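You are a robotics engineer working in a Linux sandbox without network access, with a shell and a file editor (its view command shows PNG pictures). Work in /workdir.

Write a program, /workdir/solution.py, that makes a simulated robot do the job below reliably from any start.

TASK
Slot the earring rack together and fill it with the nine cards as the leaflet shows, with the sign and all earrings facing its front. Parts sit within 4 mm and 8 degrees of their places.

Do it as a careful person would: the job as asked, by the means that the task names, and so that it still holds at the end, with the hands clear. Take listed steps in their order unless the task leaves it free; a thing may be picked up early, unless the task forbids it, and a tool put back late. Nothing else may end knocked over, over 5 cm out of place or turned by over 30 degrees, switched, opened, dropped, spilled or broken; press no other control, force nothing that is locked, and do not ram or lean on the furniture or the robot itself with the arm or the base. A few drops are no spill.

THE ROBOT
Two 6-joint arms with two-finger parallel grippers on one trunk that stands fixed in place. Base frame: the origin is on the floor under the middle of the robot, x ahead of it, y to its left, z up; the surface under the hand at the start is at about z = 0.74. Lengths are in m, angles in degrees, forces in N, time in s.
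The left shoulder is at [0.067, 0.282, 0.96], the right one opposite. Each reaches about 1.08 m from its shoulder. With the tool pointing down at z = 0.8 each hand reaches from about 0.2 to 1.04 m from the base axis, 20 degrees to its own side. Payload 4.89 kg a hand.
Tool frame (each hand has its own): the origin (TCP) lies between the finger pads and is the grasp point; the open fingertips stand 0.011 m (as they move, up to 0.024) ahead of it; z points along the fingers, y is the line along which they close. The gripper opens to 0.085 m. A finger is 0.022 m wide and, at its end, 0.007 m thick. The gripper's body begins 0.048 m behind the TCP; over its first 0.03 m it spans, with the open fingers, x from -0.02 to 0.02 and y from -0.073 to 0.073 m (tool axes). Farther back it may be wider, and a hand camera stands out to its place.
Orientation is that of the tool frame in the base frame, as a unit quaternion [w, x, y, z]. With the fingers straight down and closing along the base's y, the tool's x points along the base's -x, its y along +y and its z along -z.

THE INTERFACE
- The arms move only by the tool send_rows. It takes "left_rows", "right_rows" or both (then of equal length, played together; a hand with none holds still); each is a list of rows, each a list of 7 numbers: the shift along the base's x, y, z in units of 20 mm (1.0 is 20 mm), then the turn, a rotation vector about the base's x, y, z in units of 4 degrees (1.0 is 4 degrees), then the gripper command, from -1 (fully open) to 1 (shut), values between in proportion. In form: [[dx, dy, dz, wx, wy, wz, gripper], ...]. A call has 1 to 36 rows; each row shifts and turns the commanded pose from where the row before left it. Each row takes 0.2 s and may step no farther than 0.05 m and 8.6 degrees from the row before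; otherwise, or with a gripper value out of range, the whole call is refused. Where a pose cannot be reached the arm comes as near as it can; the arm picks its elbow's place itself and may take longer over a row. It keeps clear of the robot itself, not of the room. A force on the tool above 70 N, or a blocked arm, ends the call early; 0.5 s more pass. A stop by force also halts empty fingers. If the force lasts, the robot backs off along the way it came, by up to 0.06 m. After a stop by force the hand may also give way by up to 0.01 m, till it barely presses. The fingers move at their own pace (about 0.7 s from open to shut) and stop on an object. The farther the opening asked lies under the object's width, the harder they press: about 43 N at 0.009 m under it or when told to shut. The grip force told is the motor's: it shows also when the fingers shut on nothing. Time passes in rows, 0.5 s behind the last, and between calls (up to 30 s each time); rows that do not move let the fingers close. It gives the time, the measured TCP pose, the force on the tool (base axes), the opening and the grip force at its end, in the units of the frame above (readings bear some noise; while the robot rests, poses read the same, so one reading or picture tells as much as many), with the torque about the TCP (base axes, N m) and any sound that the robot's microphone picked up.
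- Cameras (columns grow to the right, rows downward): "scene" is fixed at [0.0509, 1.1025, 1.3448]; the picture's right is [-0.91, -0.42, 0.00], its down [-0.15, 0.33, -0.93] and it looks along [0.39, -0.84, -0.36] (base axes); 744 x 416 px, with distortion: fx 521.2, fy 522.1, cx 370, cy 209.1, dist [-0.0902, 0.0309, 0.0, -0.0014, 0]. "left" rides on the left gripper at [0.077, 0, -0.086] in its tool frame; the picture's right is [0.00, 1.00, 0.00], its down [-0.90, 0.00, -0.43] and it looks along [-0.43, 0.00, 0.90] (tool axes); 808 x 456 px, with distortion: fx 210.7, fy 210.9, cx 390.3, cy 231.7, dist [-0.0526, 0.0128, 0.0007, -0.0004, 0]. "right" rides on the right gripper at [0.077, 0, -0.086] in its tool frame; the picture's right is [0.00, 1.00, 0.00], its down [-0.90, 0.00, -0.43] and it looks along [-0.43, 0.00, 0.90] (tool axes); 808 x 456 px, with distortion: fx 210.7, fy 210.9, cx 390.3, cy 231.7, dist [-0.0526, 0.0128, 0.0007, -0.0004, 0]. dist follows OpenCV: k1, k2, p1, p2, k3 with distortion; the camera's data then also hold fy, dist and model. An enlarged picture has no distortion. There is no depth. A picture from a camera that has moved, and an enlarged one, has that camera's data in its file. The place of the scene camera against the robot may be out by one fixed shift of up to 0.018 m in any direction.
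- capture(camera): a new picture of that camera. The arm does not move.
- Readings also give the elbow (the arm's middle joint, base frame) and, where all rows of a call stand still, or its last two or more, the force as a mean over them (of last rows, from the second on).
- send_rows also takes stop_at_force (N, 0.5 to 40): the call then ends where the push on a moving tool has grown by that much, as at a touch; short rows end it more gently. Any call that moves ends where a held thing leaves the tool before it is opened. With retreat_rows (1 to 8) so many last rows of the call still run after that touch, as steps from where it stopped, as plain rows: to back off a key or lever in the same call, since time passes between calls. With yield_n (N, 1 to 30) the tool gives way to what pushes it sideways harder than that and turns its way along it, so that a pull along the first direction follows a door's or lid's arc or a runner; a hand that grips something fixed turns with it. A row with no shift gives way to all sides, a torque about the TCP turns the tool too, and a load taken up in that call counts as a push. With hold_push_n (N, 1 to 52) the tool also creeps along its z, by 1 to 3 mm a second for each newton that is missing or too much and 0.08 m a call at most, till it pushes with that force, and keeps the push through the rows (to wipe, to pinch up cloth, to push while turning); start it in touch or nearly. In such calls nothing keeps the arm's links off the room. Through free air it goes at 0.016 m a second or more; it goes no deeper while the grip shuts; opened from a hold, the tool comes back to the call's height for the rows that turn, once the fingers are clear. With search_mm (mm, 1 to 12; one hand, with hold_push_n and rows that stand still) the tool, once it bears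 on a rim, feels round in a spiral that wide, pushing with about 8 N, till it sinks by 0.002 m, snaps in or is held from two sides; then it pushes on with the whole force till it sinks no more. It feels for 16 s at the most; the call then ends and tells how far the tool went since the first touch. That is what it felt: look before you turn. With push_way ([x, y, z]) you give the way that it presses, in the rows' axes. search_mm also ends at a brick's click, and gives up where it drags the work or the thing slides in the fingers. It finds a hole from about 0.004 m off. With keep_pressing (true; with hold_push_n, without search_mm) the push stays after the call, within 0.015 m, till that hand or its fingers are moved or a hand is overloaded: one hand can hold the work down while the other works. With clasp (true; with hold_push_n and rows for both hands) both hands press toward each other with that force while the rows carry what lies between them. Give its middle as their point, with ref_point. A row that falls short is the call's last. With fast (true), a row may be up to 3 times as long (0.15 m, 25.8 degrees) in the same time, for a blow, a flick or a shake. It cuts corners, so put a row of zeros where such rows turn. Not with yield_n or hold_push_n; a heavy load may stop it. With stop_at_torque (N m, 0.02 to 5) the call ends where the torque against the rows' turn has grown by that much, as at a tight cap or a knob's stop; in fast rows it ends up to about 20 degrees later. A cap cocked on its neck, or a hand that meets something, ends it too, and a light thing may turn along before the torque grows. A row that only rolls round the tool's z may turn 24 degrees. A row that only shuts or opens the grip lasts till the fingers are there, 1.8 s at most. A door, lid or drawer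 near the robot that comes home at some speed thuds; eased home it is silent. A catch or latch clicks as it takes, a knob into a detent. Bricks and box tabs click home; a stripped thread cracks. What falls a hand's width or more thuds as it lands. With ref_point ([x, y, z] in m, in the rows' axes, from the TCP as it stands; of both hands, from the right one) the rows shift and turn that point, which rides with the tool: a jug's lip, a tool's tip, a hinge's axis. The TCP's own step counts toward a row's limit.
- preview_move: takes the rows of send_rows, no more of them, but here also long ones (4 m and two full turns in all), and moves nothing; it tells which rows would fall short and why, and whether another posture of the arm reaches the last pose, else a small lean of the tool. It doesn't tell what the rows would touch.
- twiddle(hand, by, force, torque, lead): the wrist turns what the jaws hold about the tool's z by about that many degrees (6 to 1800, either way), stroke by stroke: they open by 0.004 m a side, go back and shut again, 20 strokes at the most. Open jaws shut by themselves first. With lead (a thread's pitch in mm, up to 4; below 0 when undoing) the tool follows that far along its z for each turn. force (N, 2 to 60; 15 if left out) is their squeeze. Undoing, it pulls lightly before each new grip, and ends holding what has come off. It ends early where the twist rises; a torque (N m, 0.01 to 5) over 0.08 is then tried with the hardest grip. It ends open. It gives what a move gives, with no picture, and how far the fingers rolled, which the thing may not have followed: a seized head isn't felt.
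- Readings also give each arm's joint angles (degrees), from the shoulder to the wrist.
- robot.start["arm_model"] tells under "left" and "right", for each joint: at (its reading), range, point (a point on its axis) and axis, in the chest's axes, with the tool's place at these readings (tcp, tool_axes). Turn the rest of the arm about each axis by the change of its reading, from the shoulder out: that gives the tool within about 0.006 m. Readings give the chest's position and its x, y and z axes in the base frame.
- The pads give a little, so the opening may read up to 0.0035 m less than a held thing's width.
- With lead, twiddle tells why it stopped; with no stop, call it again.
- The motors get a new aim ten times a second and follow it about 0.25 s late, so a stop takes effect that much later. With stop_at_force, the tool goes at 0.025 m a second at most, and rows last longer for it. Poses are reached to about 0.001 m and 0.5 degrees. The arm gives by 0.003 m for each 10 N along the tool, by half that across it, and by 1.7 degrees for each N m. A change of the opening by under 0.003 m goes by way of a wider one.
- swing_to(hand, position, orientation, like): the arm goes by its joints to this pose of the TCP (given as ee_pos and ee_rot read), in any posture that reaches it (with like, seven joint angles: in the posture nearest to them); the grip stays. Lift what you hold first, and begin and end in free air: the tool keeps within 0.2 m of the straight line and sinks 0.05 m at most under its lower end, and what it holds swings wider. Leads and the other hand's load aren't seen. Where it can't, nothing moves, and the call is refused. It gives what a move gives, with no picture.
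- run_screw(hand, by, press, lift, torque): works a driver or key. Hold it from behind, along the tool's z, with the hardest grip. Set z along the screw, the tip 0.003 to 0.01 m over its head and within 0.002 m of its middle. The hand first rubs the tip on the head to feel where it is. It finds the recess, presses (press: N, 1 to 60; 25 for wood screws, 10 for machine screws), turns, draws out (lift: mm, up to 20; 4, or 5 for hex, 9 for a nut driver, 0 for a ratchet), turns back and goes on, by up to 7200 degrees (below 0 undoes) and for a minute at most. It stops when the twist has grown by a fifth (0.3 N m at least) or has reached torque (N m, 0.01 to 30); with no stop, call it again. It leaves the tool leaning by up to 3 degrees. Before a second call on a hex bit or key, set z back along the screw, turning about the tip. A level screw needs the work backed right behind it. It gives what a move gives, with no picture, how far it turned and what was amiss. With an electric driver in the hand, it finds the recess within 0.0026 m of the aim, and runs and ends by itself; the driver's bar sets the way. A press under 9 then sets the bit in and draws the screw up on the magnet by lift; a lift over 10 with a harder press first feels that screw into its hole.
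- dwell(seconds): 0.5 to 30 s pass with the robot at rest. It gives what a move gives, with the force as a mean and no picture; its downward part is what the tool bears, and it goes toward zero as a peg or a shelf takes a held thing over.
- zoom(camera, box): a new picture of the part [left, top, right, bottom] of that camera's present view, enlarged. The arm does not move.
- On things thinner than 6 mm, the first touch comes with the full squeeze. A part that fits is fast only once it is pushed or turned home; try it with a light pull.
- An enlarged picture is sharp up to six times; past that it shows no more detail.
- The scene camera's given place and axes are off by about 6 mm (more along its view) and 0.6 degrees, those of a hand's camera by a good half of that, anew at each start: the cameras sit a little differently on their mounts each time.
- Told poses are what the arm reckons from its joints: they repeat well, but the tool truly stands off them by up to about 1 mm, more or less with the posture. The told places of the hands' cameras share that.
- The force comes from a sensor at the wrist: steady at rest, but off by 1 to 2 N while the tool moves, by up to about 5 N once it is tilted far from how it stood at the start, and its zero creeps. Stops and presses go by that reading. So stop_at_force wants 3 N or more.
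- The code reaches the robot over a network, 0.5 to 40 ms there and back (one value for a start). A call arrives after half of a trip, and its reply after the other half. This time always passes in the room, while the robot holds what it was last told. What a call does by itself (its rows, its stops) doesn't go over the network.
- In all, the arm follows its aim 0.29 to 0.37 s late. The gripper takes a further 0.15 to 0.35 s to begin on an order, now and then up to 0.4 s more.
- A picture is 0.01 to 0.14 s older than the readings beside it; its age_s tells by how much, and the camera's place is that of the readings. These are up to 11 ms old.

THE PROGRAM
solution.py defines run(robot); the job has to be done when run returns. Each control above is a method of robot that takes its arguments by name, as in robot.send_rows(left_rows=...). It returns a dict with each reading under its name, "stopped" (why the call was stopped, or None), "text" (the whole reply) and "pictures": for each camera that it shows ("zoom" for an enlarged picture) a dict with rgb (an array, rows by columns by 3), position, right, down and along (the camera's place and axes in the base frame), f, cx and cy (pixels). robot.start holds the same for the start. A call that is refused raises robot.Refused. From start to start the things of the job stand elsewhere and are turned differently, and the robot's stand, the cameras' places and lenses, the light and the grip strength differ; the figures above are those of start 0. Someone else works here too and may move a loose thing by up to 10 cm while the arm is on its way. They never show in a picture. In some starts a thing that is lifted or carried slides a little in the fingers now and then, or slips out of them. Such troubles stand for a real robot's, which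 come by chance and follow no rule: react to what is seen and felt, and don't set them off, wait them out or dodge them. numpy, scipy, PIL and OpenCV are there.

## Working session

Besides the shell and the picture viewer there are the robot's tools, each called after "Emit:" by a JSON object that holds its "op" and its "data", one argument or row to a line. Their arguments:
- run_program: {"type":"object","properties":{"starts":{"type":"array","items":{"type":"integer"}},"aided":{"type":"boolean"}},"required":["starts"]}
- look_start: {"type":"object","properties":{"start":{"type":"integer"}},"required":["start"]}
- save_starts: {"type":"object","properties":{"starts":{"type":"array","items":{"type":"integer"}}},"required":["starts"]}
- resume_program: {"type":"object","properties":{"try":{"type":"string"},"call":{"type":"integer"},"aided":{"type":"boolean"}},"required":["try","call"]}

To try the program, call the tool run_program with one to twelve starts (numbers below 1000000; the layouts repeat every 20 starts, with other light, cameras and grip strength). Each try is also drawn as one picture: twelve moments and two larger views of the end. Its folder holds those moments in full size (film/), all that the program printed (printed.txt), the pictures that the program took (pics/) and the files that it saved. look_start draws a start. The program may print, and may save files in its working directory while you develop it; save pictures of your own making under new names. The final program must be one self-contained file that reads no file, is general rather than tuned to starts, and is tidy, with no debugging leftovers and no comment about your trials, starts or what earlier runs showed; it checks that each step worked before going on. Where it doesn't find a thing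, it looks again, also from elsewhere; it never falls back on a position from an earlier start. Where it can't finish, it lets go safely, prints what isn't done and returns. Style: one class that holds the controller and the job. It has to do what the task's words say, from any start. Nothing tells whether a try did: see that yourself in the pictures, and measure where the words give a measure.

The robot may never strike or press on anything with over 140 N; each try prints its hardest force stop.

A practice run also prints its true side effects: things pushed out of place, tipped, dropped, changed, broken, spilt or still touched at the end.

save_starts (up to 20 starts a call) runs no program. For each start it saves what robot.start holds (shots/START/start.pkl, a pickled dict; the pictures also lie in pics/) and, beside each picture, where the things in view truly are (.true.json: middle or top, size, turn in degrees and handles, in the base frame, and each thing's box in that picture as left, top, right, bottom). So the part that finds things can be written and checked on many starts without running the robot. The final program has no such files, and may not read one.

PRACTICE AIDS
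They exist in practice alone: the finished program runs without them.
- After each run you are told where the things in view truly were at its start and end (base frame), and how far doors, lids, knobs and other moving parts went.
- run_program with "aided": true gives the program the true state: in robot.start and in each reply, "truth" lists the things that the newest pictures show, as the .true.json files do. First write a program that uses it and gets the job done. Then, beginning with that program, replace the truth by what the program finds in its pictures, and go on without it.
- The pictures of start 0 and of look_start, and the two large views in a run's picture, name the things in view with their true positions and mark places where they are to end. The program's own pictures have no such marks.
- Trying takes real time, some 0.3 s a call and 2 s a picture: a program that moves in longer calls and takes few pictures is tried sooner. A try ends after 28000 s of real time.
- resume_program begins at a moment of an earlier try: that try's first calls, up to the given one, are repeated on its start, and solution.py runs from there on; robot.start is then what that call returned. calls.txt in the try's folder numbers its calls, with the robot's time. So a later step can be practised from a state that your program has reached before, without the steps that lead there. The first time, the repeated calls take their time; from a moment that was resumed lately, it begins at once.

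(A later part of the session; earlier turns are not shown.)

View /workdir/runs/021_start29/film.png

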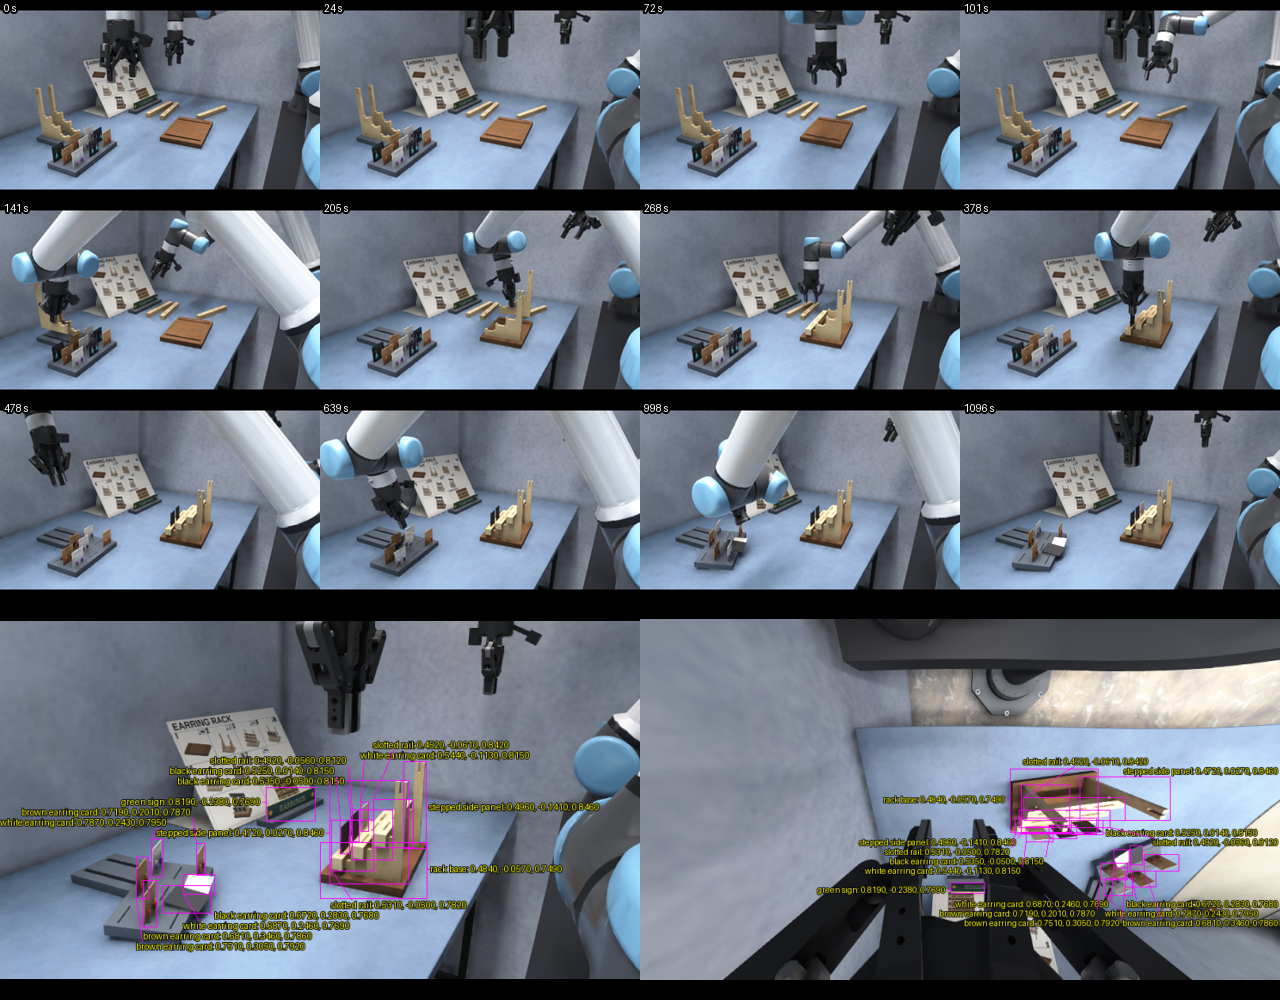

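```bash
cd /workdir && wc -l src/*.py && cat src/p0_head.py
```

```text
   116 src/dbg.py
   373 src/p0_head.py
   405 src/p1_motion.py
   170 src/p2_find.py
   239 src/p3_stock.py
   523 src/p4_job.py
  1826 total
"""Slots the earring rack together and fills it with the nine cards, as its leaflet shows.

Lengths are in millimetres and angles in degrees; a pose is a 4 x 4 matrix in the robot's base frame.
Every part has its own frame: x along the rack's width, y towards its back, z up.
"""
import itertools
from types import SimpleNamespace

import cv2
import numpy as np
from scipy.optimize import least_squares
from scipy.spatial.transform import Rotation


def shift(x=0.0, y=0.0, z=0.0):
    pose = np.eye(4)
    pose[:3, 3] = x, y, z
    return pose


def turn(x=0.0, y=0.0, z=0.0):
    """The pose that turns by this rotation vector."""
    pose = np.eye(4)
    pose[:3, :3] = Rotation.from_rotvec([x, y, z], degrees=True).as_matrix()
    return pose


def to_pose(six):
    return shift(*six[:3]) @ turn(*six[3:])


def to_six(pose):
    return np.r_[pose[:3, 3], Rotation.from_matrix(pose[:3, :3]).as_rotvec(degrees=True)]


def inv(pose):
    return np.linalg.inv(pose)


def carry(pose, points):
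    return np.asarray(points, float) @ pose[:3, :3].T + pose[:3, 3]


def unit(vector):
    return vector / np.maximum(np.linalg.norm(vector, axis=-1, keepdims=True), 1e-9)


def heading(pose):
    return np.degrees(np.arctan2(pose[1, 0], pose[0, 0]))


def upright(pose):
    return shift(*pose[:3, 3]) @ turn(z=heading(pose))


def stance(pose):
    """A pose without the slight lean that a part has in its slot."""
    return upright(pose) if pose[2, 2] > np.cos(np.radians(3.5)) else pose


def grid(xs, ys, zs):
    return np.array(list(itertools.product(xs, ys, zs)), float).reshape(-1, 3)


def rectangle(half_x, half_y, z, x=0.0, y=0.0):
    return np.array([[x + i * half_x, y + j * half_y, z] for i, j in ((-1, -1), (1, -1), (1, 1), (-1, 1))])


def rim(half_x, half_y, z):
    """Points some 20 mm apart round a rectangle."""
    xs, ys = (np.linspace(-half, half, int(half / 10) + 2) for half in (half_x, half_y))
    return np.r_[grid(xs, (-half_y, half_y), [z]), grid((-half_x, half_x), ys[1:-1], [z])]


def loft(first, second, first_cap, second_cap):
    """Edges (both ends and the normals of both faces) of the walls between two polygons."""
    ahead = np.roll(first, -1, axis=0)
    walls = unit(np.cross(ahead - first, second - first))
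    edges = []
    for k, wall in enumerate(walls):
        edges.append([first[k], ahead[k], wall, first_cap])
        edges.append([second[k], second[(k + 1) % len(walls)], wall, second_cap])
        edges.append([first[k], second[k], wall, walls[k - 1]])
    return np.array(edges, float)


def block(half_x, half_y, low, high):
    return loft(rectangle(half_x, half_y, low), rectangle(half_x, half_y, high), (0, 0, -1), (0, 0, 1))


def flat(half_x, half_y, z, x, y):
    """Edges of a rectangle on a face that looks up."""
    ends = rectangle(half_x, half_y, z, x, y)
    return np.array([[a, b, (0, 0, 1), (0, 0, 1)] for a, b in zip(ends, np.roll(ends, -1, axis=0))], float)


def slot(half_x, half_y, top, chamfer, x=0.0, y=0.0):
    """Edges of the chamfered mouth of a slot."""
    mouth = rectangle(half_x + chamfer, half_y + chamfer, top, x, y)
    throat = rectangle(half_x, half_y, top - chamfer, x, y)
    edges = loft(mouth, throat, (0, 0, 1), (0, 0, 0))
    return edges[np.arange(len(edges)) % 3 != 2]


def shape(edges, boxes):
    """A model: the edges that a picture may show, and boxes (low and high corner) that fill it."""
    low, high = np.array(boxes, float).reshape(-1, 2, 3).transpose(1, 0, 2)
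    return SimpleNamespace(edges=np.concatenate([np.zeros((0, 4, 3)), *edges]), centres=(low + high) / 2,
                           halves=np.abs(high - low) / 2, axes=np.tile(np.eye(3), (len(low), 1, 1)))


def solid(half_x, half_y, low, high, slots=()):
    return shape([block(half_x, half_y, low, high), *slots], [(-half_x, -half_y, low, half_x, half_y, high)])


def joined(members):
    """One model from pairs of a model and its pose."""
    columns = [(np.concatenate([carry(pose, model.edges[:, :2]), model.edges[:, 2:] @ pose[:3, :3].T], axis=1),
                carry(pose, model.centres), model.halves, model.axes @ pose[:3, :3].T)
               for model, pose in [(shape([], []), shift()), *members]]
    edges, centres, halves, axes = (np.concatenate(column) for column in zip(*columns))
    return SimpleNamespace(edges=edges, centres=centres, halves=halves, axes=axes)


def gap(first, second):
    """A lower bound, up to 30 mm, of the distance between two models."""
    offsets = first.centres[:, None] - second.centres
    outside = np.abs(np.einsum("jkl,ijl->ijk", second.axes, offsets)) - second.halves
    i, j = np.nonzero(outside.max(axis=2) - np.linalg.norm(first.halves, axis=1)[:, None] < 30)
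    a, b = first.axes[i], second.axes[j]
    ways = unit(np.concatenate([a, b, np.cross(a[:, :, None], b[:, None]).reshape(-1, 9, 3)], axis=1))
    extents = sum(np.einsum("pwk,pk->pw", np.abs(ways @ axes.transpose(0, 2, 1)), halves)
                  for axes, halves in ((a, first.halves[i]), (b, second.halves[j])))
    return (np.abs(np.einsum("pwk,pk->pw", ways, offsets[i, j])) - extents).max(axis=1).min(initial=30)


def corners(model):
    signs = grid((-1, 1), (-1, 1), (-1, 1))
    return (model.centres[:, None] + (signs * model.halves[:, None]) @ model.axes).reshape(-1, 3)


def middle(model):
    ends = model.edges[:, :2].reshape(-1, 3)
    return (ends.min(axis=0) + ends.max(axis=0)) / 2


def extent(model):
    return model.edges[:, :2].reshape(-1, 3).max(axis=0) - middle(model)


def along_edges(model, count):
    """Points spread evenly over a model's edges, and the edges' directions there."""
    ways = model.edges[:, 1] - model.edges[:, 0]
    lengths = np.r_[0, np.cumsum(np.linalg.norm(ways, axis=1))]
    edge, shares = np.divmod(np.interp((np.arange(count) + 0.3) * lengths[-1] / count, lengths, np.arange(len(lengths))), 1)
    return model.edges[edge.astype(int), 0] + shares[:, None] * ways[edge.astype(int)], unit(ways[edge.astype(int)])


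def within_boxes(model, count):
    """Points spread over a model's inside."""
    points = (corners(model).reshape(-1, 8, 3) + model.centres[:, None]).reshape(-1, 3) / 2
    areas = np.cumsum(np.repeat(model.halves.prod(axis=1) / model.halves.min(axis=1), 8))
    return points[np.searchsorted(areas, (np.arange(count) + 0.5) * areas[-1] / count)]


def vivid(colours):
    """Whether these colours stand out from all greys, woods and browns."""
    return np.abs(colours[..., 1] - colours[..., 0] / 7) > 0.13


def fingertip(opening):
    """How far the fingertips stand ahead of the tool's origin."""
    return 11 + 13 * np.sqrt(max(1 - (opening / OPEN) ** 2, 0))


def hand_shape(opening, with_camera=True):
    half, tip = opening / 2, fingertip(opening)
    boxes = [(-21, -45, -95, 21, 45, -46), (-31, -45, -95, 31, 45, -78), (-43, -50, -190, 43, 50, -86), (-58, -58, -300, 58, 58, -190)]
    boxes += [(30, -20, -139, 104, 20, -80)] * with_camera
    for side in (-1, 1):
        for x, inner, outer, back, front in (
                (11.5, -0.3, half + 9, tip - 15, tip), (12, -0.3, half + 13, tip - 42, tip - 15),
                (20, -3, half + 33, -48, tip - 37), (20, -12, 0.7 * half + 48, -95, tip - 57), (20, -12, 0.3 * half + 64, -95, tip - 70)):
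            boxes.append((-x, side * max(half + inner, min(half - 0.3, 6)), back, x, side * outer, front))
    return shape([], boxes)


def corner_shape(ahead, right):
    """The table and the two walls behind it."""
    return shape([], [(200, -900, TABLE - 40, 1400, 900, TABLE), (ahead, -900, 0, 1400, 900, 2000),
                      (-900, -1400, 0, 1400, right, 2000)])


def pointing(x, y, z, yaw=0.0, tilt=0.0):
    """A tool that points down, its camera on the side of -x; tilted away from that side, then turned about z."""
    return shift(x, y, z) @ turn(z=yaw) @ turn(y=180 - tilt)


def on_tiptoe(tool):
    """A tool's pose, shifted so that the lowest part of its shut fingertips lies at the origin."""
    tips = carry(tool, FINGERTIPS)
    return shift(*-tips[tips[:, 2] < tips[:, 2].min() + 0.1].mean(axis=0)) @ tool


def grasps(width, opening, spots, yaws, tilts):
    """Ways to hold an upright part from above: at spots (cost, and where the fingertips go), with tilts (cost, angle)."""
    return [SimpleNamespace(cost=cost + more, pose=pointing(*spot, yaw, tilt) @ shift(z=-24), width=width, opening=opening, shut=0)
            for cost, *spot in spots for yaw in yaws for more, tilt in tilts]


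def pinches(model, axis, width, opening, spots, depth, cost=0, shut=0):
    """Ways to hold a part from any side: the fingers close along one of its axes, their tips this deep past a spot."""
    frame = {"x": turn(z=90), "y": shift(), "z": turn(x=90)}[axis]
    poses = [shift(*spot) @ frame @ turn(y=angle) @ turn(z=flip) @ shift(z=depth - fingertip(width))
             for spot in spots for angle in range(0, 360, 15) for flip in (0, 180)]
    return [SimpleNamespace(cost=cost, pose=pose, width=width, opening=opening, shut=shut)
            for pose in poses if gap(joined([(hand_shape(width + 1), pose)]), model) > 0]


def earring_pinches():
    """Ways to hold a card by both its earrings, with the fingertips, or their corners, just clear of its face."""
    poses = [(lean, shift(0, -0.9, 26) @ turn(x=lean - 90) @ turn(z=flip) @ shift(-11 * np.sign(lean * flip), 0, -fingertip(32)))
             for lean in (0, 32, -32, 45, -45) for flip in (90, -90)]
    return [SimpleNamespace(cost=4 + abs(lean) / 3, pose=pose, width=32, opening=39, shut=26) for lean, pose in poses]


def panel_shape():
    outline, boxes, front = [(-70, 0)], [], -70
    for y, floor in STEPS:
        back = min(y + 20, 50)
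        outline += [(front, floor + 6), (y - 12.5, floor + 6), (y - 11.3, floor + 4.8), (y - 11.3, floor),
                    (y + 11.3, floor), (y + 11.3, floor + 4.8), (y + 12.5, floor + 6), (back, floor + 6)]
        boxes += [(front, 0, 70, floor), (front, 0, y - 11.6, floor + 5.6), (y + 11.6, 0, 70, floor + 5.6)]
        front = back
    outline += [(50, 200), (56.5, 200), (57.7, 198.8), (57.7, 178), (62.3, 178), (62.3, 198.8), (63.5, 200),
                (70, 200), (70, 0)]
    boxes += [(50, 0, 70, 178), (50, 0, 57.4, 199.6), (62.6, 0, 70, 199.6)]
    right, left = (np.array([(x, y, z) for y, z in outline]) for x in (4.5, -4.5))
    return shape([loft(right, left, (1, 0, 0), (-1, 0, 0))], [(-4.5, a, b, 4.5, c, d) for a, b, c, d in boxes])


def notched(half_y, height, depth, slots=()):
    """A bar as wide as the rack, with a notch in its underside for each panel."""
    outline = [(-112, 0)]
    for x in PANEL_XS:
        outline += [(x - 4.8, 0), (x - 4.8, depth), (x + 4.8, depth), (x + 4.8, 0)]
    outline += [(112, 0), (112, height), (-112, height)]
    front, back = (np.array([(x, y, z) for x, z in outline], float) for y in (-half_y, half_y))
    spans = ((-112, -89.8), (-80.2, 80.2), (89.8, 112))
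    boxes = [(-112, -half_y, depth, 112, half_y, height - 1.7 * bool(slots))]
    return shape([loft(front, back, (0, -1, 0), (0, 1, 0)), *slots],
                 boxes + [(a, -half_y, 0, b, half_y, depth) for a, b in spans])


TABLE = 740.0
OPEN = 85.3
PANEL_XS = (-85.0, 85.0)
STEPS = ((-48.0, 30.0), (-8.0, 60.0), (32.0, 90.0))    # middle and floor of a panel's notches
SLOT_XS = (-64.0, 0.0, 64.0)
TRAY_SLOTS = grid((-72, 0, 72), (-40, 0, 40), [0])

# The origin is the middle of the underside; the base's lies on the level of its slots' floors.
BASE = shape([block(115, 80, -6, 12), flat(30, 4, 12.3, 0, -72)] + [slot(4.8, 70.3, 12, 1.2, x) for x in PANEL_XS],
             [(-115, -80, -6, 115, 80, 10.6)])
PANEL = panel_shape()
RAIL = notched(11, 23, 5, [slot(23.05, 0.9, 23, 1.5, x) for x in SLOT_XS])
CARD = shape([block(22.5, 0.7, 0, 64)], [(-22.5, -0.7, 0, 22.5, 0.7, 64)]
             + [(x - 5, -5.1, 16, x + 5, -0.7, 38) for x in (-11, 11)])
SIGN = notched(2, 46, 6)
MODELS = {"base": BASE, "panel": PANEL, "rail": RAIL, "card": CARD, "sign": SIGN,
          "card holder": solid(105, 58.5, -6, 10, [flat(23.1, 1.1, 10, x, y) for x, y, _ in TRAY_SLOTS]),
          "panel holder": solid(55, 78, -6, 10, [slot(4.8, 70.3, 10, 1.2, x) for x in (-27, 27)]),
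          "sign holder": solid(125, 25, -6, 10, [flat(112.6, 2.4, 10, 0, 0)]),
          "leaflet": joined([(solid(215, 1, 0, 308), turn(x=-30))])}
SAG = turn(x=2)    # a card leans forward in its slot under its earrings' weight
CARD_DEPTH = 11.0
HOVER = 32.0    # height over its seat's mouth to which a part is carried

RELEASE = 10.0    # by how much the fingers open to let a part go
STAND_OFF = 120.0    # how far a hand stays back while the other one travels
SEESAW = 34.0    # the angle at which a face-down card rests on one earring and one edge
RAISED = 40.0    # the angle to which it is then lifted by its other edge
TOLERANCE = (3, 3, 3, 5, 4, 4)    # how far a part may be seen to stand off its seat
SKIMS = (1.8, 19.3)    # heights at which fingertips pass just over the table, and over the base and the holders

# How shut fingers may stand to press an edge at +x down (leaning away from the card), and to push towards +x (with a cost).
FINGERTIPS = grid((-11, 11), (-7, 7), [24])    # the corners of the shut fingers' ends
PRESSERS = [turn(z=swing) @ turn(y=42) @ pointing(0, 0, 0, yaw) for swing in range(-90, 91, 30) for yaw in (0, 90, 180, 270)]
PRESSERS += [turn(y=3) @ pointing(0, 0, 0, yaw) for yaw in (0, 180)]
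PUSHERS = [(abs(aside) + abs(back) / 2 + {0: 10, 90: 0}.get(yaw % 180, 30), on_tiptoe(turn(x=aside) @ turn(y=back) @ pointing(0, 0, 0, yaw)))
           for yaw in range(0, 360, 45) for aside in (0, 15, -15, 30, -30) for back in (0, 18, 36, -18) if yaw % 90 == 0 or not aside + back]

# For each kind of part: how far it is lifted out, how deep it goes in, where its front is vividly coloured, the
# ways to hold it for putting it in, and further ways to take it up when it has fallen.
SLIGHT_TILTS = [(abs(tilt) / 5, tilt) for tilt in (0, 10, -10, 20, -20)]
KINDS = {
    "panel": SimpleNamespace(
        lift=45, depth=12, marks=grid([], [], []),
        grasps=grasps(9, 30, [(0, 0, -6, 33), (3, 0, 34, 63), (4, 0, -46, 18)], [90],
                      [(abs(tilt - 15) / 8, tilt) for tilt in range(5, 60, 10)])
        + grasps(9, 30, [(8, 0, 60, 166)], (90, -90), [(abs(tilt) / 8, tilt) for tilt in range(-30, 31, 15)]),
        pinches=pinches(PANEL, "x", 9, 26, [(0, -52, 16), (0, 0, 16), (0, 52, 16), (0, 55, 75), (0, 60, 120), (0, 60, 170)], 5)
        + pinches(PANEL, "y", 20, 36, [(0, 60, 116), (0, 60, 150)], 3.3)),
    "rail": SimpleNamespace(
        lift=45, depth=6, marks=grid([], [], []),
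        grasps=grasps(22, 42, [(0, 0, 0, 7), (3, 25, 0, 7), (3, -25, 0, 7)], (0, 180), SLIGHT_TILTS),
        pinches=pinches(RAIL, "y", 22, 38, grid((-50, 50), [0], [11.5]), 3) + pinches(RAIL, "z", 23, 38, grid((-50, 50), [0], [11.5]), 3)
        + pinches(RAIL, "y", 22, 38, grid((-95, 0, 95), [0], [11.5]), 3, 4) + pinches(RAIL, "z", 23, 38, grid((-95, 0, 95), [0], [11.5]), 3, 4)),
    "card": SimpleNamespace(
        lift=38, depth=CARD_DEPTH, marks=grid((-12, -10, 10, 12), [-5.3], (22, 25, 28)),
        grasps=grasps(1.4, 17, [(0, 0, 0, 50), (1, 8, 0, 50), (1, -8, 0, 50)], (0, 180), SLIGHT_TILTS),
        pinches=pinches(CARD, "y", 1.4, 13, grid((-14, 0, 14), [0], (7, 57)), 3)
        + earring_pinches(),
        edge_pinches=[grasp for grasp in pinches(CARD, "y", 1.4, 20, grid((-13, 13), [0], (4, 60)), 3)
                      if grasp.pose[0, 2] * grasp.pose[0, 3] < -33.5]),
    "sign": SimpleNamespace(
        lift=48, depth=22, marks=grid(range(-88, 89, 16), [-2.2], (14, 32)),
        grasps=grasps(4, 24, [(0, -10, 0, 23)], [0], SLIGHT_TILTS) + grasps(4, 24, [(0, 10, 0, 23)], [180], SLIGHT_TILTS),
        pinches=pinches(SIGN, "y", 4, 20, grid((-95, -50, 50, 95), [0], [23]), -5)
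        + pinches(SIGN, "z", 46, 58, grid((-45, 45), [0], [23]), 1.7, 2)),
}

# The leaflet's steps: the parts and their places in the base's frame.
LEAFLET_STEPS = [
    ("panel", [shift(x) for x in PANEL_XS]),
    *(("rail", [shift(0, y, floor - 5), shift(0, y, floor - 5) @ turn(z=180)]) for y, floor in STEPS),
    *((colour + " card", [shift(x, y, floor + 18 - CARD_DEPTH) for x in SLOT_XS])
      for colour, (y, floor) in zip(("black", "white", "brown"), STEPS)),
    ("sign", [shift(0, 60, 172)]),
]

# Colours as ranges of warmth, greenness and brightness (logarithms, against the table's).
TINTS = {"table": ((-0.3, 0.08), (-0.06, 0.06), (-9, 9)), "grey": ((0.08, 0.33), (-0.08, 0.05), (-0.9, 9)),
         "paper": ((0.15, 0.6), (-0.04, 0.15), (-0.6, 9)), "wood": ((0.38, 0.82), (0.03, 0.2), (-1.2, 9)),
         "brown": ((0.82, 1.4), (-0.1, 0.1), (-9, 9)), "green": ((-0.3, 0.5), (0.1, 0.6), (-9, -0.4)),
         "black card": ((0.06, 0.5), (-0.06, 0.15), (-9, -0.15)), "white card": ((0.14, 0.55), (-0.05, 0.055), (-1.3, 9)),
         "brown card": ((0.5, 1.15), (0.01, 0.18), (-1.3, 9)), "any wood": ((0.15, 1.0), (0, 0.25), (-9, 9))}

# Points of each kind of thing that show a colour (weight above 0), or do not.
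PROBES = {
    "base": [("brown", 1, rim(106, 71, 12)), ("brown", -1, rim(124, 89, 12))],
    "rail": [("wood", 1, rim(106, 6, 23)), ("wood", -1, rim(122, 22, 23))],
    "panel": [("wood", 0.6, grid([0], range(-60, 61, 20), [25])), ("wood", 0.6, grid([0], [60], (90, 140, 185)))],
    "panel holder": [("wood", -1, rim(55, 88, 25)), ("grey", 0.4, rim(45, 76, 10))],
    "sign": [("green", 0.7, grid(range(-90, 91, 15), [0], [28])), ("wood", 0.5, grid(range(-105, 106, 15), [0], [46]))],
    "sign holder": [("grey", 0.5, rim(119, 19, 10)), ("table", -0.3, rim(119, 19, 10)),
                    ("table", 0.3, rim(134, 34, 10)), ("grey", -0.5, rim(134, 34, 10))],
    "card": [],
    "card holder": [("grey", 0.7, np.r_[rim(100, 52, 10), grid((-36, 36), range(-40, 41, 20), [10])]),
                    ("table", -0.5, rim(100, 52, 10)), ("table", 0.5, rim(115, 67, 10)), ("grey", -0.5, rim(115, 67, 10))],
    "leaflet": [(tint, weight, carry(turn(x=-30), points)) for tint, weight, points in (
        ("paper", 1, grid(range(-208, 209, 26), [0], (6, 100))), ("paper", 0.3, grid((-208, 208), [0], (200, 300))),
        ("paper", -1, np.r_[grid(range(-200, 201, 40), [0], [-10]), grid((-225, 225), [0], (6, 100, 200))]))],
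}

# What there is to find: how many, the height of its origin over the table, and what stands in it.
STOCK = {"base": (1, 6, None, ()), "rail": (3, 0, None, ()), "leaflet": (1, 1, None, ()),
         "panel holder": (1, 6, "panel", ((-27, 0, 0), (27, 0, 0))), "sign holder": (1, 6, "sign", ((0, 0, 0),)),
         "card holder": (1, 6, "card", TRAY_SLOTS)}

CUBE_TURNS = np.array([turn(*vector) for vector in Rotation.create_group("O").as_rotvec(degrees=True)])
DIRECTIONS = 12    # into how many classes the directions of edges are sorted
CAMERA = shift(77, 0, -86.2) @ turn(y=-25.5) @ turn(z=90)    # a hand's camera in its tool frame
SIDE = {"left": 1, "right": -1}
OTHER = {"left": "right", "right": "left"}
SHOULDER = {hand: np.array([60, 420 * side, 960]) for hand, side in SIDE.items()}
UPPER_ARM, FOREARM = 425.0, 392.0


class Setback(Exception):
    """A step did not work out."""
```

```bash
cd /workdir && cat src/p1_motion.py
```

```text
class RackBuilder:
    """Drives both arms: finds the parts, carries each to its place and checks that it sits there."""

    def __init__(self, robot):
        self.robot = robot
        self.now = robot.start
        self.lens = {hand: robot.start["pictures"][hand] for hand in SIDE}
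        self.bias = {hand: np.zeros(3) for hand in SIDE}
        self.mount = {hand: np.eye(4) for hand in SIDE}
        self.lag = {hand: np.zeros(6) for hand in SIDE}
        self.jaws = {hand: OPEN for hand in SIDE}
        self.load = {hand: None for hand in SIDE}
        self.table_colour = {}
        self.corner = corner_shape(930, -560)
        self.lot = np.random.default_rng(0)
        self.things = []
        self.failed = []
        self.base = None
        for hand in SIDE:
            self.note_camera(hand, self.lens[hand])
        self.aim = {hand: self.tool(hand) for hand in SIDE}

    # ------------------------------------------------------------------ arms

    def tool(self, hand):
        """The measured pose of a hand, on the same footing as the told poses of its camera."""
        w, x, y, z = self.now[hand + "_ee_rot"]
        pose = shift(*(1000 * np.array(self.now[hand + "_ee_pos"]) + self.bias[hand]))
        pose[:3, :3] = Rotation.from_quat([x, y, z, w]).as_matrix()
        return pose

    def opening(self, hand):
        return 1000 * self.now[hand + "_gripper_width"]

    @staticmethod
    def posture(hand, position, direction):
        """How the arm stands for a tool that points along direction: its wrist's joints, from the shoulder."""
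        centre = position - 242 * direction - SHOULDER[hand]
        azimuth = np.arctan2(centre[1], centre[0]) + SIDE[hand] * np.arcsin(134 / max(np.hypot(*centre[:2]), 135))
        outward = np.array([np.cos(azimuth), np.sin(azimuth), 0])
        inward = SIDE[hand] * np.array([outward[1], -outward[0], 0])
        axis = SIDE[hand] * np.cross(inward, direction)
        centre = centre - 134 * inward
        joint = centre - 100 * unit(axis)
        return SimpleNamespace(centre=centre, joint=joint, axis=axis, inward=inward, span=np.linalg.norm(joint))

    def arm_shape(self, hand, pose):
        """Boxes round the links of the arm whose hand is at this pose."""
        arm = self.posture(hand, pose[:3, 3], pose[:3, 2])
        along = (UPPER_ARM ** 2 - FOREARM ** 2 + arm.span ** 2) / (2 * arm.span)
        aside = SIDE[hand] * np.cross(arm.inward, unit(arm.joint)) * np.sqrt(max(UPPER_ARM ** 2 - along ** 2, 0))
        elbow = along * unit(arm.joint) + aside
        starts = np.array([np.zeros(3), elbow, elbow, arm.joint, arm.joint])
        ends = np.array([elbow, elbow + unit(arm.joint - elbow), arm.joint, arm.joint + [0, 0, 1], arm.centre])
        offsets, widths, radii = np.array([(138, 62, 62), (38, 100, 62), (7, 50, 50), (38, 96, 48), (134, 48, 50)]).T
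        ways, across = unit(ends - starts), np.tile(arm.inward, (5, 1))
        return SimpleNamespace(edges=np.zeros((0, 4, 3)), axes=np.stack([ways, across, np.cross(ways, across)], axis=1),
                               centres=SHOULDER[hand] + (starts + ends) / 2 + offsets[:, None] * across,
                               halves=np.c_[np.linalg.norm(ends - starts, axis=1) / 2 + radii, widths, radii])

    def roll(self, hand, pose):
        """The angle of the last joint at this pose."""
        axis = self.posture(hand, pose[:3, 3], pose[:3, 2]).axis
        return np.degrees(np.arctan2(axis @ pose[:3, 1], -axis @ pose[:3, 0]))

    def reaches(self, hand, pose, stretch=803):
        arm = self.posture(hand, pose[:3, 3], pose[:3, 2])
        return 190 < arm.span < stretch and np.linalg.norm(arm.axis) > 0.4 and abs(self.roll(hand, pose)) < 168

    def between(self, hand, start, end, speed):
        """Poses a row apart on a straight way that starts and ends gently and keeps the last joint in range."""
        rolls = self.roll(hand, start), self.roll(hand, end)

        def at(share):
            position = start[:3, 3] + share * (end[:3, 3] - start[:3, 3])
            z = unit(start[:3, 2] + share * (end[:3, 2] - start[:3, 2]))
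            x = -unit(self.posture(hand, position, z).axis)
            pose = shift(*position)
            pose[:3, :3] = np.c_[x, np.cross(z, x), z]
            return pose @ turn(z=rolls[0] + share * (rolls[1] - rolls[0]))

        coarse = [at(share) for share in np.linspace(0, 1, 13)]
        angle = 12 * max(np.linalg.norm(to_six(inv(a) @ b)[3:]) for a, b in zip(coarse, coarse[1:]))
        count = int(np.ceil(1.5 * max(np.linalg.norm(end[:3, 3] - start[:3, 3]) / speed, angle / 8, 0.1)))
        return [at(share * share * (3 - 2 * share)) for share in np.arange(1, count + 1) / count]

    def play(self, hand, poses, **options):
        """Sends the hand through these poses; tells whether it went all the way."""
        grip = float(np.clip(1 - 2 * self.jaws[hand] / OPEN, -1, 1))
        for first in range(0, len(poses), 36):
            rows = []
            for pose in poses[first:first + 36]:
                last, self.aim[hand] = self.aim[hand], pose
                rows.append([*((pose - last)[:3, 3] / 20).tolist(), *(to_six(pose @ inv(last))[3:] / 4).tolist(), grip])
            self.now = self.robot.send_rows(**{hand + "_rows": rows}, **options)
            miss = to_six(inv(self.aim[hand]) @ self.tool(hand))
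            halted = self.now["stopped"] or (first + 36 >= len(poses) and np.abs(miss).max() > 7)
            if halted:
                self.aim[hand], self.lag[hand] = self.tool(hand), np.zeros(6)
            self.check_loads()
            if halted:
                return False
        self.lag[hand] += (1.0 if len(poses) > 12 else 0.5) * (miss - self.lag[hand])
        return True

    def holds(self, hand, grasp):
        return self.opening(hand) > grasp.shut + 0.35 * (grasp.width - grasp.shut)

    def check_loads(self):
        """Notices a part that has left the fingers."""
        for hand, part in self.load.items():
            if part is not None and not self.holds(hand, part.grasp):
                part.pose, part.astray, self.load[hand] = self.tool(hand) @ part.held, True, None
                self.set_jaws(hand, part.grasp.opening)
                raise Setback("the %s slipped out of the fingers" % part.name)

    def move(self, hand, *stations, speed=45.0, rest=2, **options):
        poses = []
        for station in stations:
            poses += self.between(hand, poses[-1] if poses else self.aim[hand], station, speed)
        return self.play(hand, poses + poses[-1:] * rest, **options)

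    def follow(self, hand, poses, **options):
        if not self.play(hand, poses, **options):
            raise Setback("the %s hand was held up" % hand)

    def go(self, hand, goal, speed=45.0):
        self.follow(hand, self.between(hand, self.aim[hand], goal, speed))

    def set_jaws(self, hand, opening):
        self.jaws[hand] = opening
        self.play(hand, [self.aim[hand]])

    def corrected(self, hand, goal):
        """The aim that brings the measured pose to goal, as far as their difference has lasted over the last moves."""
        return goal @ to_pose(-self.lag[hand])

    # ------------------------------------------------------------------ free ways

    def obstacles(self, *ignored):
        """All that stands on the table, as pairs of a model and its pose."""
        return [(thing.model, thing.pose) for thing in self.things
                if all(thing is not other for other in (*ignored, *self.load.values()))]

    def scenery(self, *ignored):
        return joined([(self.corner, shift()), *self.obstacles(*ignored)])

    def outline(self, hand):
        """The hand with what it holds."""
        part = self.load[hand]
        if part is None:
            return hand_shape(self.jaws[hand])
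        return joined([(hand_shape(part.grasp.width), shift()), (part.model, part.held)])

    def swept(self, hand, poses, outline):
        """An arm and its hand's outline at all these poses."""
        return joined([(outline, pose) for pose in poses] + [(self.arm_shape(hand, pose), shift()) for pose in poses])

    def room(self, hand, poses, outline, scenery):
        """The least clearance of an arm over these poses; none at all where it cannot follow them."""
        if not all(self.reaches(hand, pose, 816) for pose in poses):
            return -np.inf
        return gap(self.swept(hand, poses, outline), scenery)

    def keep_out(self, hand, pose=None):
        """The space round an arm, as it stands or with its hand at pose, that the other one leaves free."""
        pose = self.aim[hand] if pose is None else pose
        space = self.swept(hand, [pose, shift(z=-45) @ pose], self.outline(hand))
        space.halves += 12
        return space

    def climb(self, hand, pose, outline, scenery):
        """Poses a row apart that lead up from pose, drawing in where the arm gets short or the room tight."""
        margin = min(self.room(hand, [pose], outline, scenery) - 0.3, 6)
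        inward = np.degrees(np.arctan2(*(SHOULDER[hand] - pose[:3, 3])[1::-1]))
        steps = [np.array([0, 0, 15])] + [carry(turn(z=inward + swing), step) for step in ([6, 0, 15], [13, 0, 12], [18, 0, 4])
                                          for swing in (0, 35, -35, 70, -70)]
        poses = [pose]
        while poses[-1][2, 3] < 1190:
            stretch = max(self.posture(hand, poses[-1][:3, 3], pose[:3, 2]).span, 803)
            trials = ([shift(*(share * step)) @ poses[-1] for share in (0.5, 1)] for step in steps)
            way = next((way for way in trials if self.reaches(hand, way[1], stretch)
                        and self.room(hand, way, outline, scenery) > margin), None)
            if way is None:
                break
            poses.append(way[1])
        return poses

    def route(self, hand, start, goal, outline, scenery):
        """Poses a row apart along the lowest free way up, across and down again; None if there is none."""
        ascents = [self.climb(hand, pose, outline, scenery) for pose in (start, goal)]
        for margin, height in itertools.product((18, 7), np.arange(min(start[2, 3], goal[2, 3]), 1220, 30)):
            up, down = (poses[:1 + sum(pose[2, 3] < height for pose in poses)] for poses in ascents)
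            if self.room(hand, [up[-1], *self.between(hand, up[-1], down[-1], 24)], outline, scenery) > margin:
                return up + self.between(hand, up[-1], down[-1], 2.5 * margin) + down[::-1] + [goal]
        return None

    def accessible(self, hand, goal, outline):
        """Whether a hand can come to goal while the other one is parked."""
        other = self.keep_out(OTHER[hand], self.parking(OTHER[hand]))
        return (self.room(hand, [goal], outline, other) > 20
                and self.route(hand, self.parking(hand), goal, outline, joined([(self.scenery(), shift()), (other, shift())])))

    def pass_by(self, hand, goal):
        """Takes a hand to goal by a free way past the other arm, feeling along where it is tight; tells whether there is one."""
        if np.allclose(self.aim[hand], goal):
            return True
        outline, other = self.outline(hand), self.keep_out(OTHER[hand])
        if self.room(hand, [goal], outline, other) < 20:
            return False
        scenery = joined([(self.scenery(), shift()), (other, shift())])
        poses = self.route(hand, self.aim[hand], goal, outline, scenery) or []
        for tight, stretch in itertools.groupby(poses, lambda pose: self.room(hand, [pose], outline, scenery) < 7):
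            self.follow(hand, list(stretch), **{"stop_at_force": 10} if tight else {})
        return bool(poses)

    def make_way(self, hand, goal):
        """Takes a hand to goal, if need be after the arms have withdrawn; tells whether there is a way."""
        for idle in (OTHER[hand], hand, OTHER[hand]):
            if self.pass_by(hand, goal):
                return True
            self.pass_by(idle, self.parking(idle))
        return self.pass_by(hand, goal)

    def travel(self, hand, goal):
        if not self.make_way(hand, goal):
            raise Setback("the %s hand has no free way" % hand)

    @staticmethod
    def parking(hand):
        return pointing(350, 350 * SIDE[hand], 1100)

    def park(self, hand):
        self.travel(hand, self.parking(hand))

    # ------------------------------------------------------------------ cameras

    @staticmethod
    def camera_pose(picture):
        pose = shift(*(1000 * np.asarray(picture["position"])))
        axes = np.c_[picture["right"], picture["down"], picture["along"]]
        pose[:3, :3] = Rotation.from_matrix(axes).as_matrix()
        return pose

    def note_camera(self, hand, picture):
        self.bias[hand] += (self.camera_pose(picture) @ inv(CAMERA) - self.tool(hand))[:3, 3]

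    def picture(self, hand, points=None, margin=8):
        """An enlarged picture of the hand's camera that takes in these points, or all that the hand leaves free."""
        lens = self.lens[hand]
        height, width = lens["rgb"].shape[:2]
        low, high = np.array([0.11 * width, 0]), np.array([0.86 * width, 0.75 * height])
        if points is not None:
            seen = carry(inv(self.tool(hand) @ CAMERA @ self.mount[hand]), points)
            seen[:, 2] = np.maximum(seen[:, 2], 0.3 * np.linalg.norm(seen[:, :2], axis=1) + 1)
            matrix = np.array([[lens["f"], 0, lens["cx"]], [0, lens["fy"], lens["cy"]], [0, 0, 1]])
            pixels = cv2.projectPoints(seen, np.zeros(3), np.zeros(3), matrix, lens["dist"])[0][:, 0]
            low = np.clip(pixels.min(axis=0) - margin, 0, [width - 20, height - 20])
            high = np.clip(pixels.max(axis=0) + margin, low + 20, [width, height])
        size = np.array([width, height]) * max(*((high - low) / [width, height]), 1 / 6)
        low = np.clip((low + high - size) / 2, 0, [width, height] - size)
        zoomed = self.robot.zoom(camera=hand, box=[int(v) for v in (*low, *(low + size))])["pictures"]["zoom"]
        self.note_camera(hand, zoomed)
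        return self.prepared(hand, zoomed, {side: (self.tool(side), self.opening(side)) for side in SIDE})

    def prepared(self, hand, picture, hands):
        smooth = cv2.GaussianBlur(np.sqrt(picture["rgb"].astype(np.float32) + 8), (0, 0), 0.8)
        slopes = [cv2.Sobel(smooth, cv2.CV_32F, *order, scale=0.125) for order in ((1, 0), (0, 1))]
        red, green, blue = np.log(cv2.GaussianBlur(picture["rgb"].astype(np.float32), (0, 0), 0.7) + 6).transpose(2, 0, 1)
        told = self.camera_pose(picture)
        outlines = joined([(hand_shape(opening, side != hand), tool) for side, (tool, opening) in hands.items()]
                          + [(self.arm_shape(OTHER[hand], hands[OTHER[hand]][0]), shift())])
        outlines.halves += [0.7, 0, 1.5]
        return SimpleNamespace(hand=hand, rgb=picture["rgb"], slopes=slopes, f=picture["f"], told=told, hands=outlines,
                               tools={side: tool for side, (tool, _) in hands.items()},
                               colours=np.dstack([red - blue, green - (red + blue) / 2, green]),
                               centre=np.array([picture["cx"], picture["cy"]]),
                               grain=max(float(np.median(np.linalg.norm(slopes[0], axis=2))), 0.015))

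    def eye(self, view):
        return view.told @ self.mount[view.hand]

    def project(self, view, points):
        """Pixels and depths of points."""
        seen = carry(inv(self.eye(view)), points)
        return view.centre + view.f * seen[..., :2] / np.maximum(seen[..., 2:], 1.0), seen[..., 2]

    def free_run(self, view, points, screens):
        """The share of the way from the camera to each point at which a hand or a screen (model, pose) is met."""
        eye, boxes = self.eye(view)[:3, 3], joined([(view.hands, shift()), *screens])
        eyes = np.einsum("bkl,bl->bk", boxes.axes, eye - boxes.centres)
        rays = ((points - eye) @ boxes.axes.reshape(-1, 3).T).reshape(-1, len(eyes), 3) + 1e-9
        first, second = (0.1 - boxes.halves - eyes) / rays, (boxes.halves - 0.1 - eyes) / rays
        enter, leave = np.minimum(first, second).max(axis=2), np.maximum(first, second).min(axis=2)
        return np.where((enter < leave) & (leave > 0), enter, np.inf).min(axis=1)

    def in_sight(self, view, points, screens=()):
        """Which points lie in the picture with neither a hand nor one of the screens before them."""
        pixels, depths = self.project(view, points)
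        clear = (depths > 20) & np.all((pixels > 4) & (pixels < np.array(view.rgb.shape[1::-1]) - 5), axis=1)
        clear[clear] = self.free_run(view, points[clear], screens) >= 1
        return clear

    def depth_image(self, view, screens):
        """For each pixel, the depth of the nearest hand or screen."""
        height, width = view.rgb.shape[:2]
        pixels = np.dstack(np.meshgrid(np.arange(2, width, 4), np.arange(2, height, 4)))
        rays = np.dstack([(pixels - view.centre) / view.f, np.ones(pixels.shape[:2])])
        depths = np.float32([self.free_run(view, carry(self.eye(view), row), screens) for row in rays])
        return cv2.resize(depths, (width, height), interpolation=cv2.INTER_NEAREST)

    # ------------------------------------------------------------------ fitting models to pictures

    def edge_samples(self, view, model, pose, frame, screens, span):
        """Along the visible edges: the edge strength across each, and how a move of frame shifts it (pixels)."""
        ends = carry(pose, model.edges[:, :2])
        eye = self.eye(view)[:3, 3]
        facing = np.einsum("ikj,ij->ik", model.edges[:, 2:] @ pose[:3, :3].T, unit(eye - ends.mean(axis=1)))
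        ends = ends[facing.max(axis=1) > 0.02]
        ways = ends[:, 1] - ends[:, 0]
        rays = ends.mean(axis=1) - eye
        lengths = view.f * np.linalg.norm(np.cross(ways, unit(rays)), axis=1) / np.linalg.norm(rays, axis=1)
        counts = np.where(lengths < 5, 0, np.clip(np.sqrt(lengths * 0.9), 1, 60)).astype(int)
        edge = np.repeat(np.arange(len(ends)), counts)
        shares = (np.arange(len(edge)) - np.repeat(np.cumsum(counts) - counts, counts) + 1) / (counts[edge] + 1)
        points = ends[edge, 0] + shares[:, None] * ways[edge]
        clear = self.in_sight(view, points, [(model, pose), *screens])
        points, ways = points[clear], unit(ways[edge[clear]])
        if not len(points):
            return np.zeros((0, 2 * span + 1)), np.zeros((0, 6))
        pixels = self.project(view, points)[0]
        along = unit(self.project(view, points + 0.1 * ways)[0] - pixels)
        across = along[:, ::-1] * [-1, 1]
        moves = [*frame[:3, :3].T, *(np.radians(np.cross(axis, points - frame[:3, 3])) for axis in frame[:3, :3].T)]
        rates = np.stack([np.sum((self.project(view, points + 0.01 * move)[0] - pixels) * across, axis=1) / 0.01
                          for move in moves], axis=1)
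        line = pixels[:, None] + np.arange(-span, span + 1)[:, None] * across[:, None]
        slope_u, slope_v = (sum(cv2.remap(slope, (line + k * along[:, None]).astype(np.float32), None, cv2.INTER_LINEAR)
                                for k in (-2, 0, 2)) / 3 for slope in view.slopes)
        normal, tangent = (np.linalg.norm(slope_u * way[:, 0, None, None] + slope_v * way[:, 1, None, None], axis=2)
                           for way in (across, along))
        return np.maximum(normal - 0.7 * tangent, 0) / view.grain, rates

    def sweep(self, views, model, pose, frame, screens, ranges):
        """The move of frame, within these ranges of its six freedoms, that lays the model best on the pictures' edges."""
        free = np.flatnonzero(ranges)
        ranges = np.asarray(ranges, float)[free]
        trials = np.array(list(itertools.product(np.linspace(-1, 1, {1: 61, 2: 41}.get(len(free), 25)), repeat=len(free))))
        scores = np.zeros(len(trials))
        for view in views:
            rates = self.edge_samples(view, model, pose, frame, screens, 1)[1][:, free] * ranges
            if not len(rates):
                continue
            widest = np.abs(rates).sum(axis=1)
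            span = int(min(widest.max(), 250)) + 2
            strength = self.edge_samples(view, model, pose, frame, screens, span)[0]
            blur = max(float(np.median(widest)) / 30, 0.7)
            peak = cv2.dilate(strength, np.ones((1, 2 * int(blur) + 1))) >= cv2.dilate(strength, np.ones((1, 2 * int(blur) + 3)))
            evidence = cv2.dilate(strength / (strength + 5), np.ones((1, 2 * int(blur) + 1))) * peak
            evidence = cv2.GaussianBlur(evidence, (2 * int(3 * blur) + 1, 1), blur).astype(np.float32)
            for chunk in range(0, len(rates), 200):
                places = np.clip(np.rint(rates[chunk:chunk + 200] @ trials.T).astype(int) + span, 0, 2 * span)
                scores += np.take_along_axis(evidence[chunk:chunk + 200], places, axis=1).sum(axis=0)
        best = np.zeros(6)
        best[free] = trials[np.argmax(scores * (1 - 0.01 * np.sum(trials ** 2, axis=1)))] * ranges
        return best

    def fit(self, views, model, pose, spread, search=None, screens=(), frame=None):
        """Fits a model to pictures. Spread and search are in the six freedoms of frame (by default the model's)."""
        frame = pose if frame is None else frame
        local, moved = inv(frame) @ pose, np.zeros(6)
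        if search is not None:
            for share in (1.0, 0.2):
                moved += self.sweep(views, model, frame @ to_pose(moved) @ local, frame @ to_pose(moved), screens,
                                    share * np.array(search))
        prior = 1 / np.square(spread)
        for window in (2.5, 2.0, 1.5, 1.2, 1.0, 1.0):
            now = frame @ to_pose(moved)
            samples = [self.edge_samples(view, model, now @ local, now, screens, 7) for view in views]
            strength, rates = (np.concatenate(column) for column in zip(*samples))
            middle, offsets = strength[:, 1:-1], np.arange(-6, 7)
            peaks = (middle > strength[:, :-2]) & (middle >= strength[:, 2:]) & (middle > 2)
            merit = peaks * middle / (middle + 5) * np.exp(-0.5 * (offsets / (1.5 * window)) ** 2)
            rows, best = np.arange(len(merit)), merit.argmax(axis=1)
            before, top, after = (strength[rows, best + k] for k in range(3))
            gaps = offsets[best] + 0.5 * (after - before) / np.maximum(2 * top - before - after, 1e-6)
            trust = peaks[rows, best] * top / (top + 5)
            step = np.zeros(6)
            for _ in range(4):
                weights = trust / (1 + ((gaps - rates @ step) / (0.6 * window)) ** 2) ** 2 / 0.7 ** 2
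                information = rates.T @ (weights[:, None] * rates)
                step = np.linalg.solve(information + np.diag(prior), rates.T @ (weights * gaps) - prior * moved)
            moved = to_six(to_pose(moved) @ to_pose(step))
        matched = (trust > 0.35) & (np.abs(gaps - rates @ step) < 1.3)
        return SimpleNamespace(pose=frame @ to_pose(moved) @ local, moved=moved, information=information,
                               match=matched.sum() / max(len(matched), 12), samples=len(matched))

    def fit_warily(self, views, model, pose, spread, searches, screens, frame=None):
        """Like fit, but it takes a pose that a wider search finds only if that is clearly better."""
        best = self.fit(views, model, pose, spread, None, screens, frame)
        for search in searches:
            if best.match < 0.88:
                wider = self.fit(views, model, pose, spread, search, screens, frame)
                best = wider if wider.match > best.match + 0.07 else best
        return best
```

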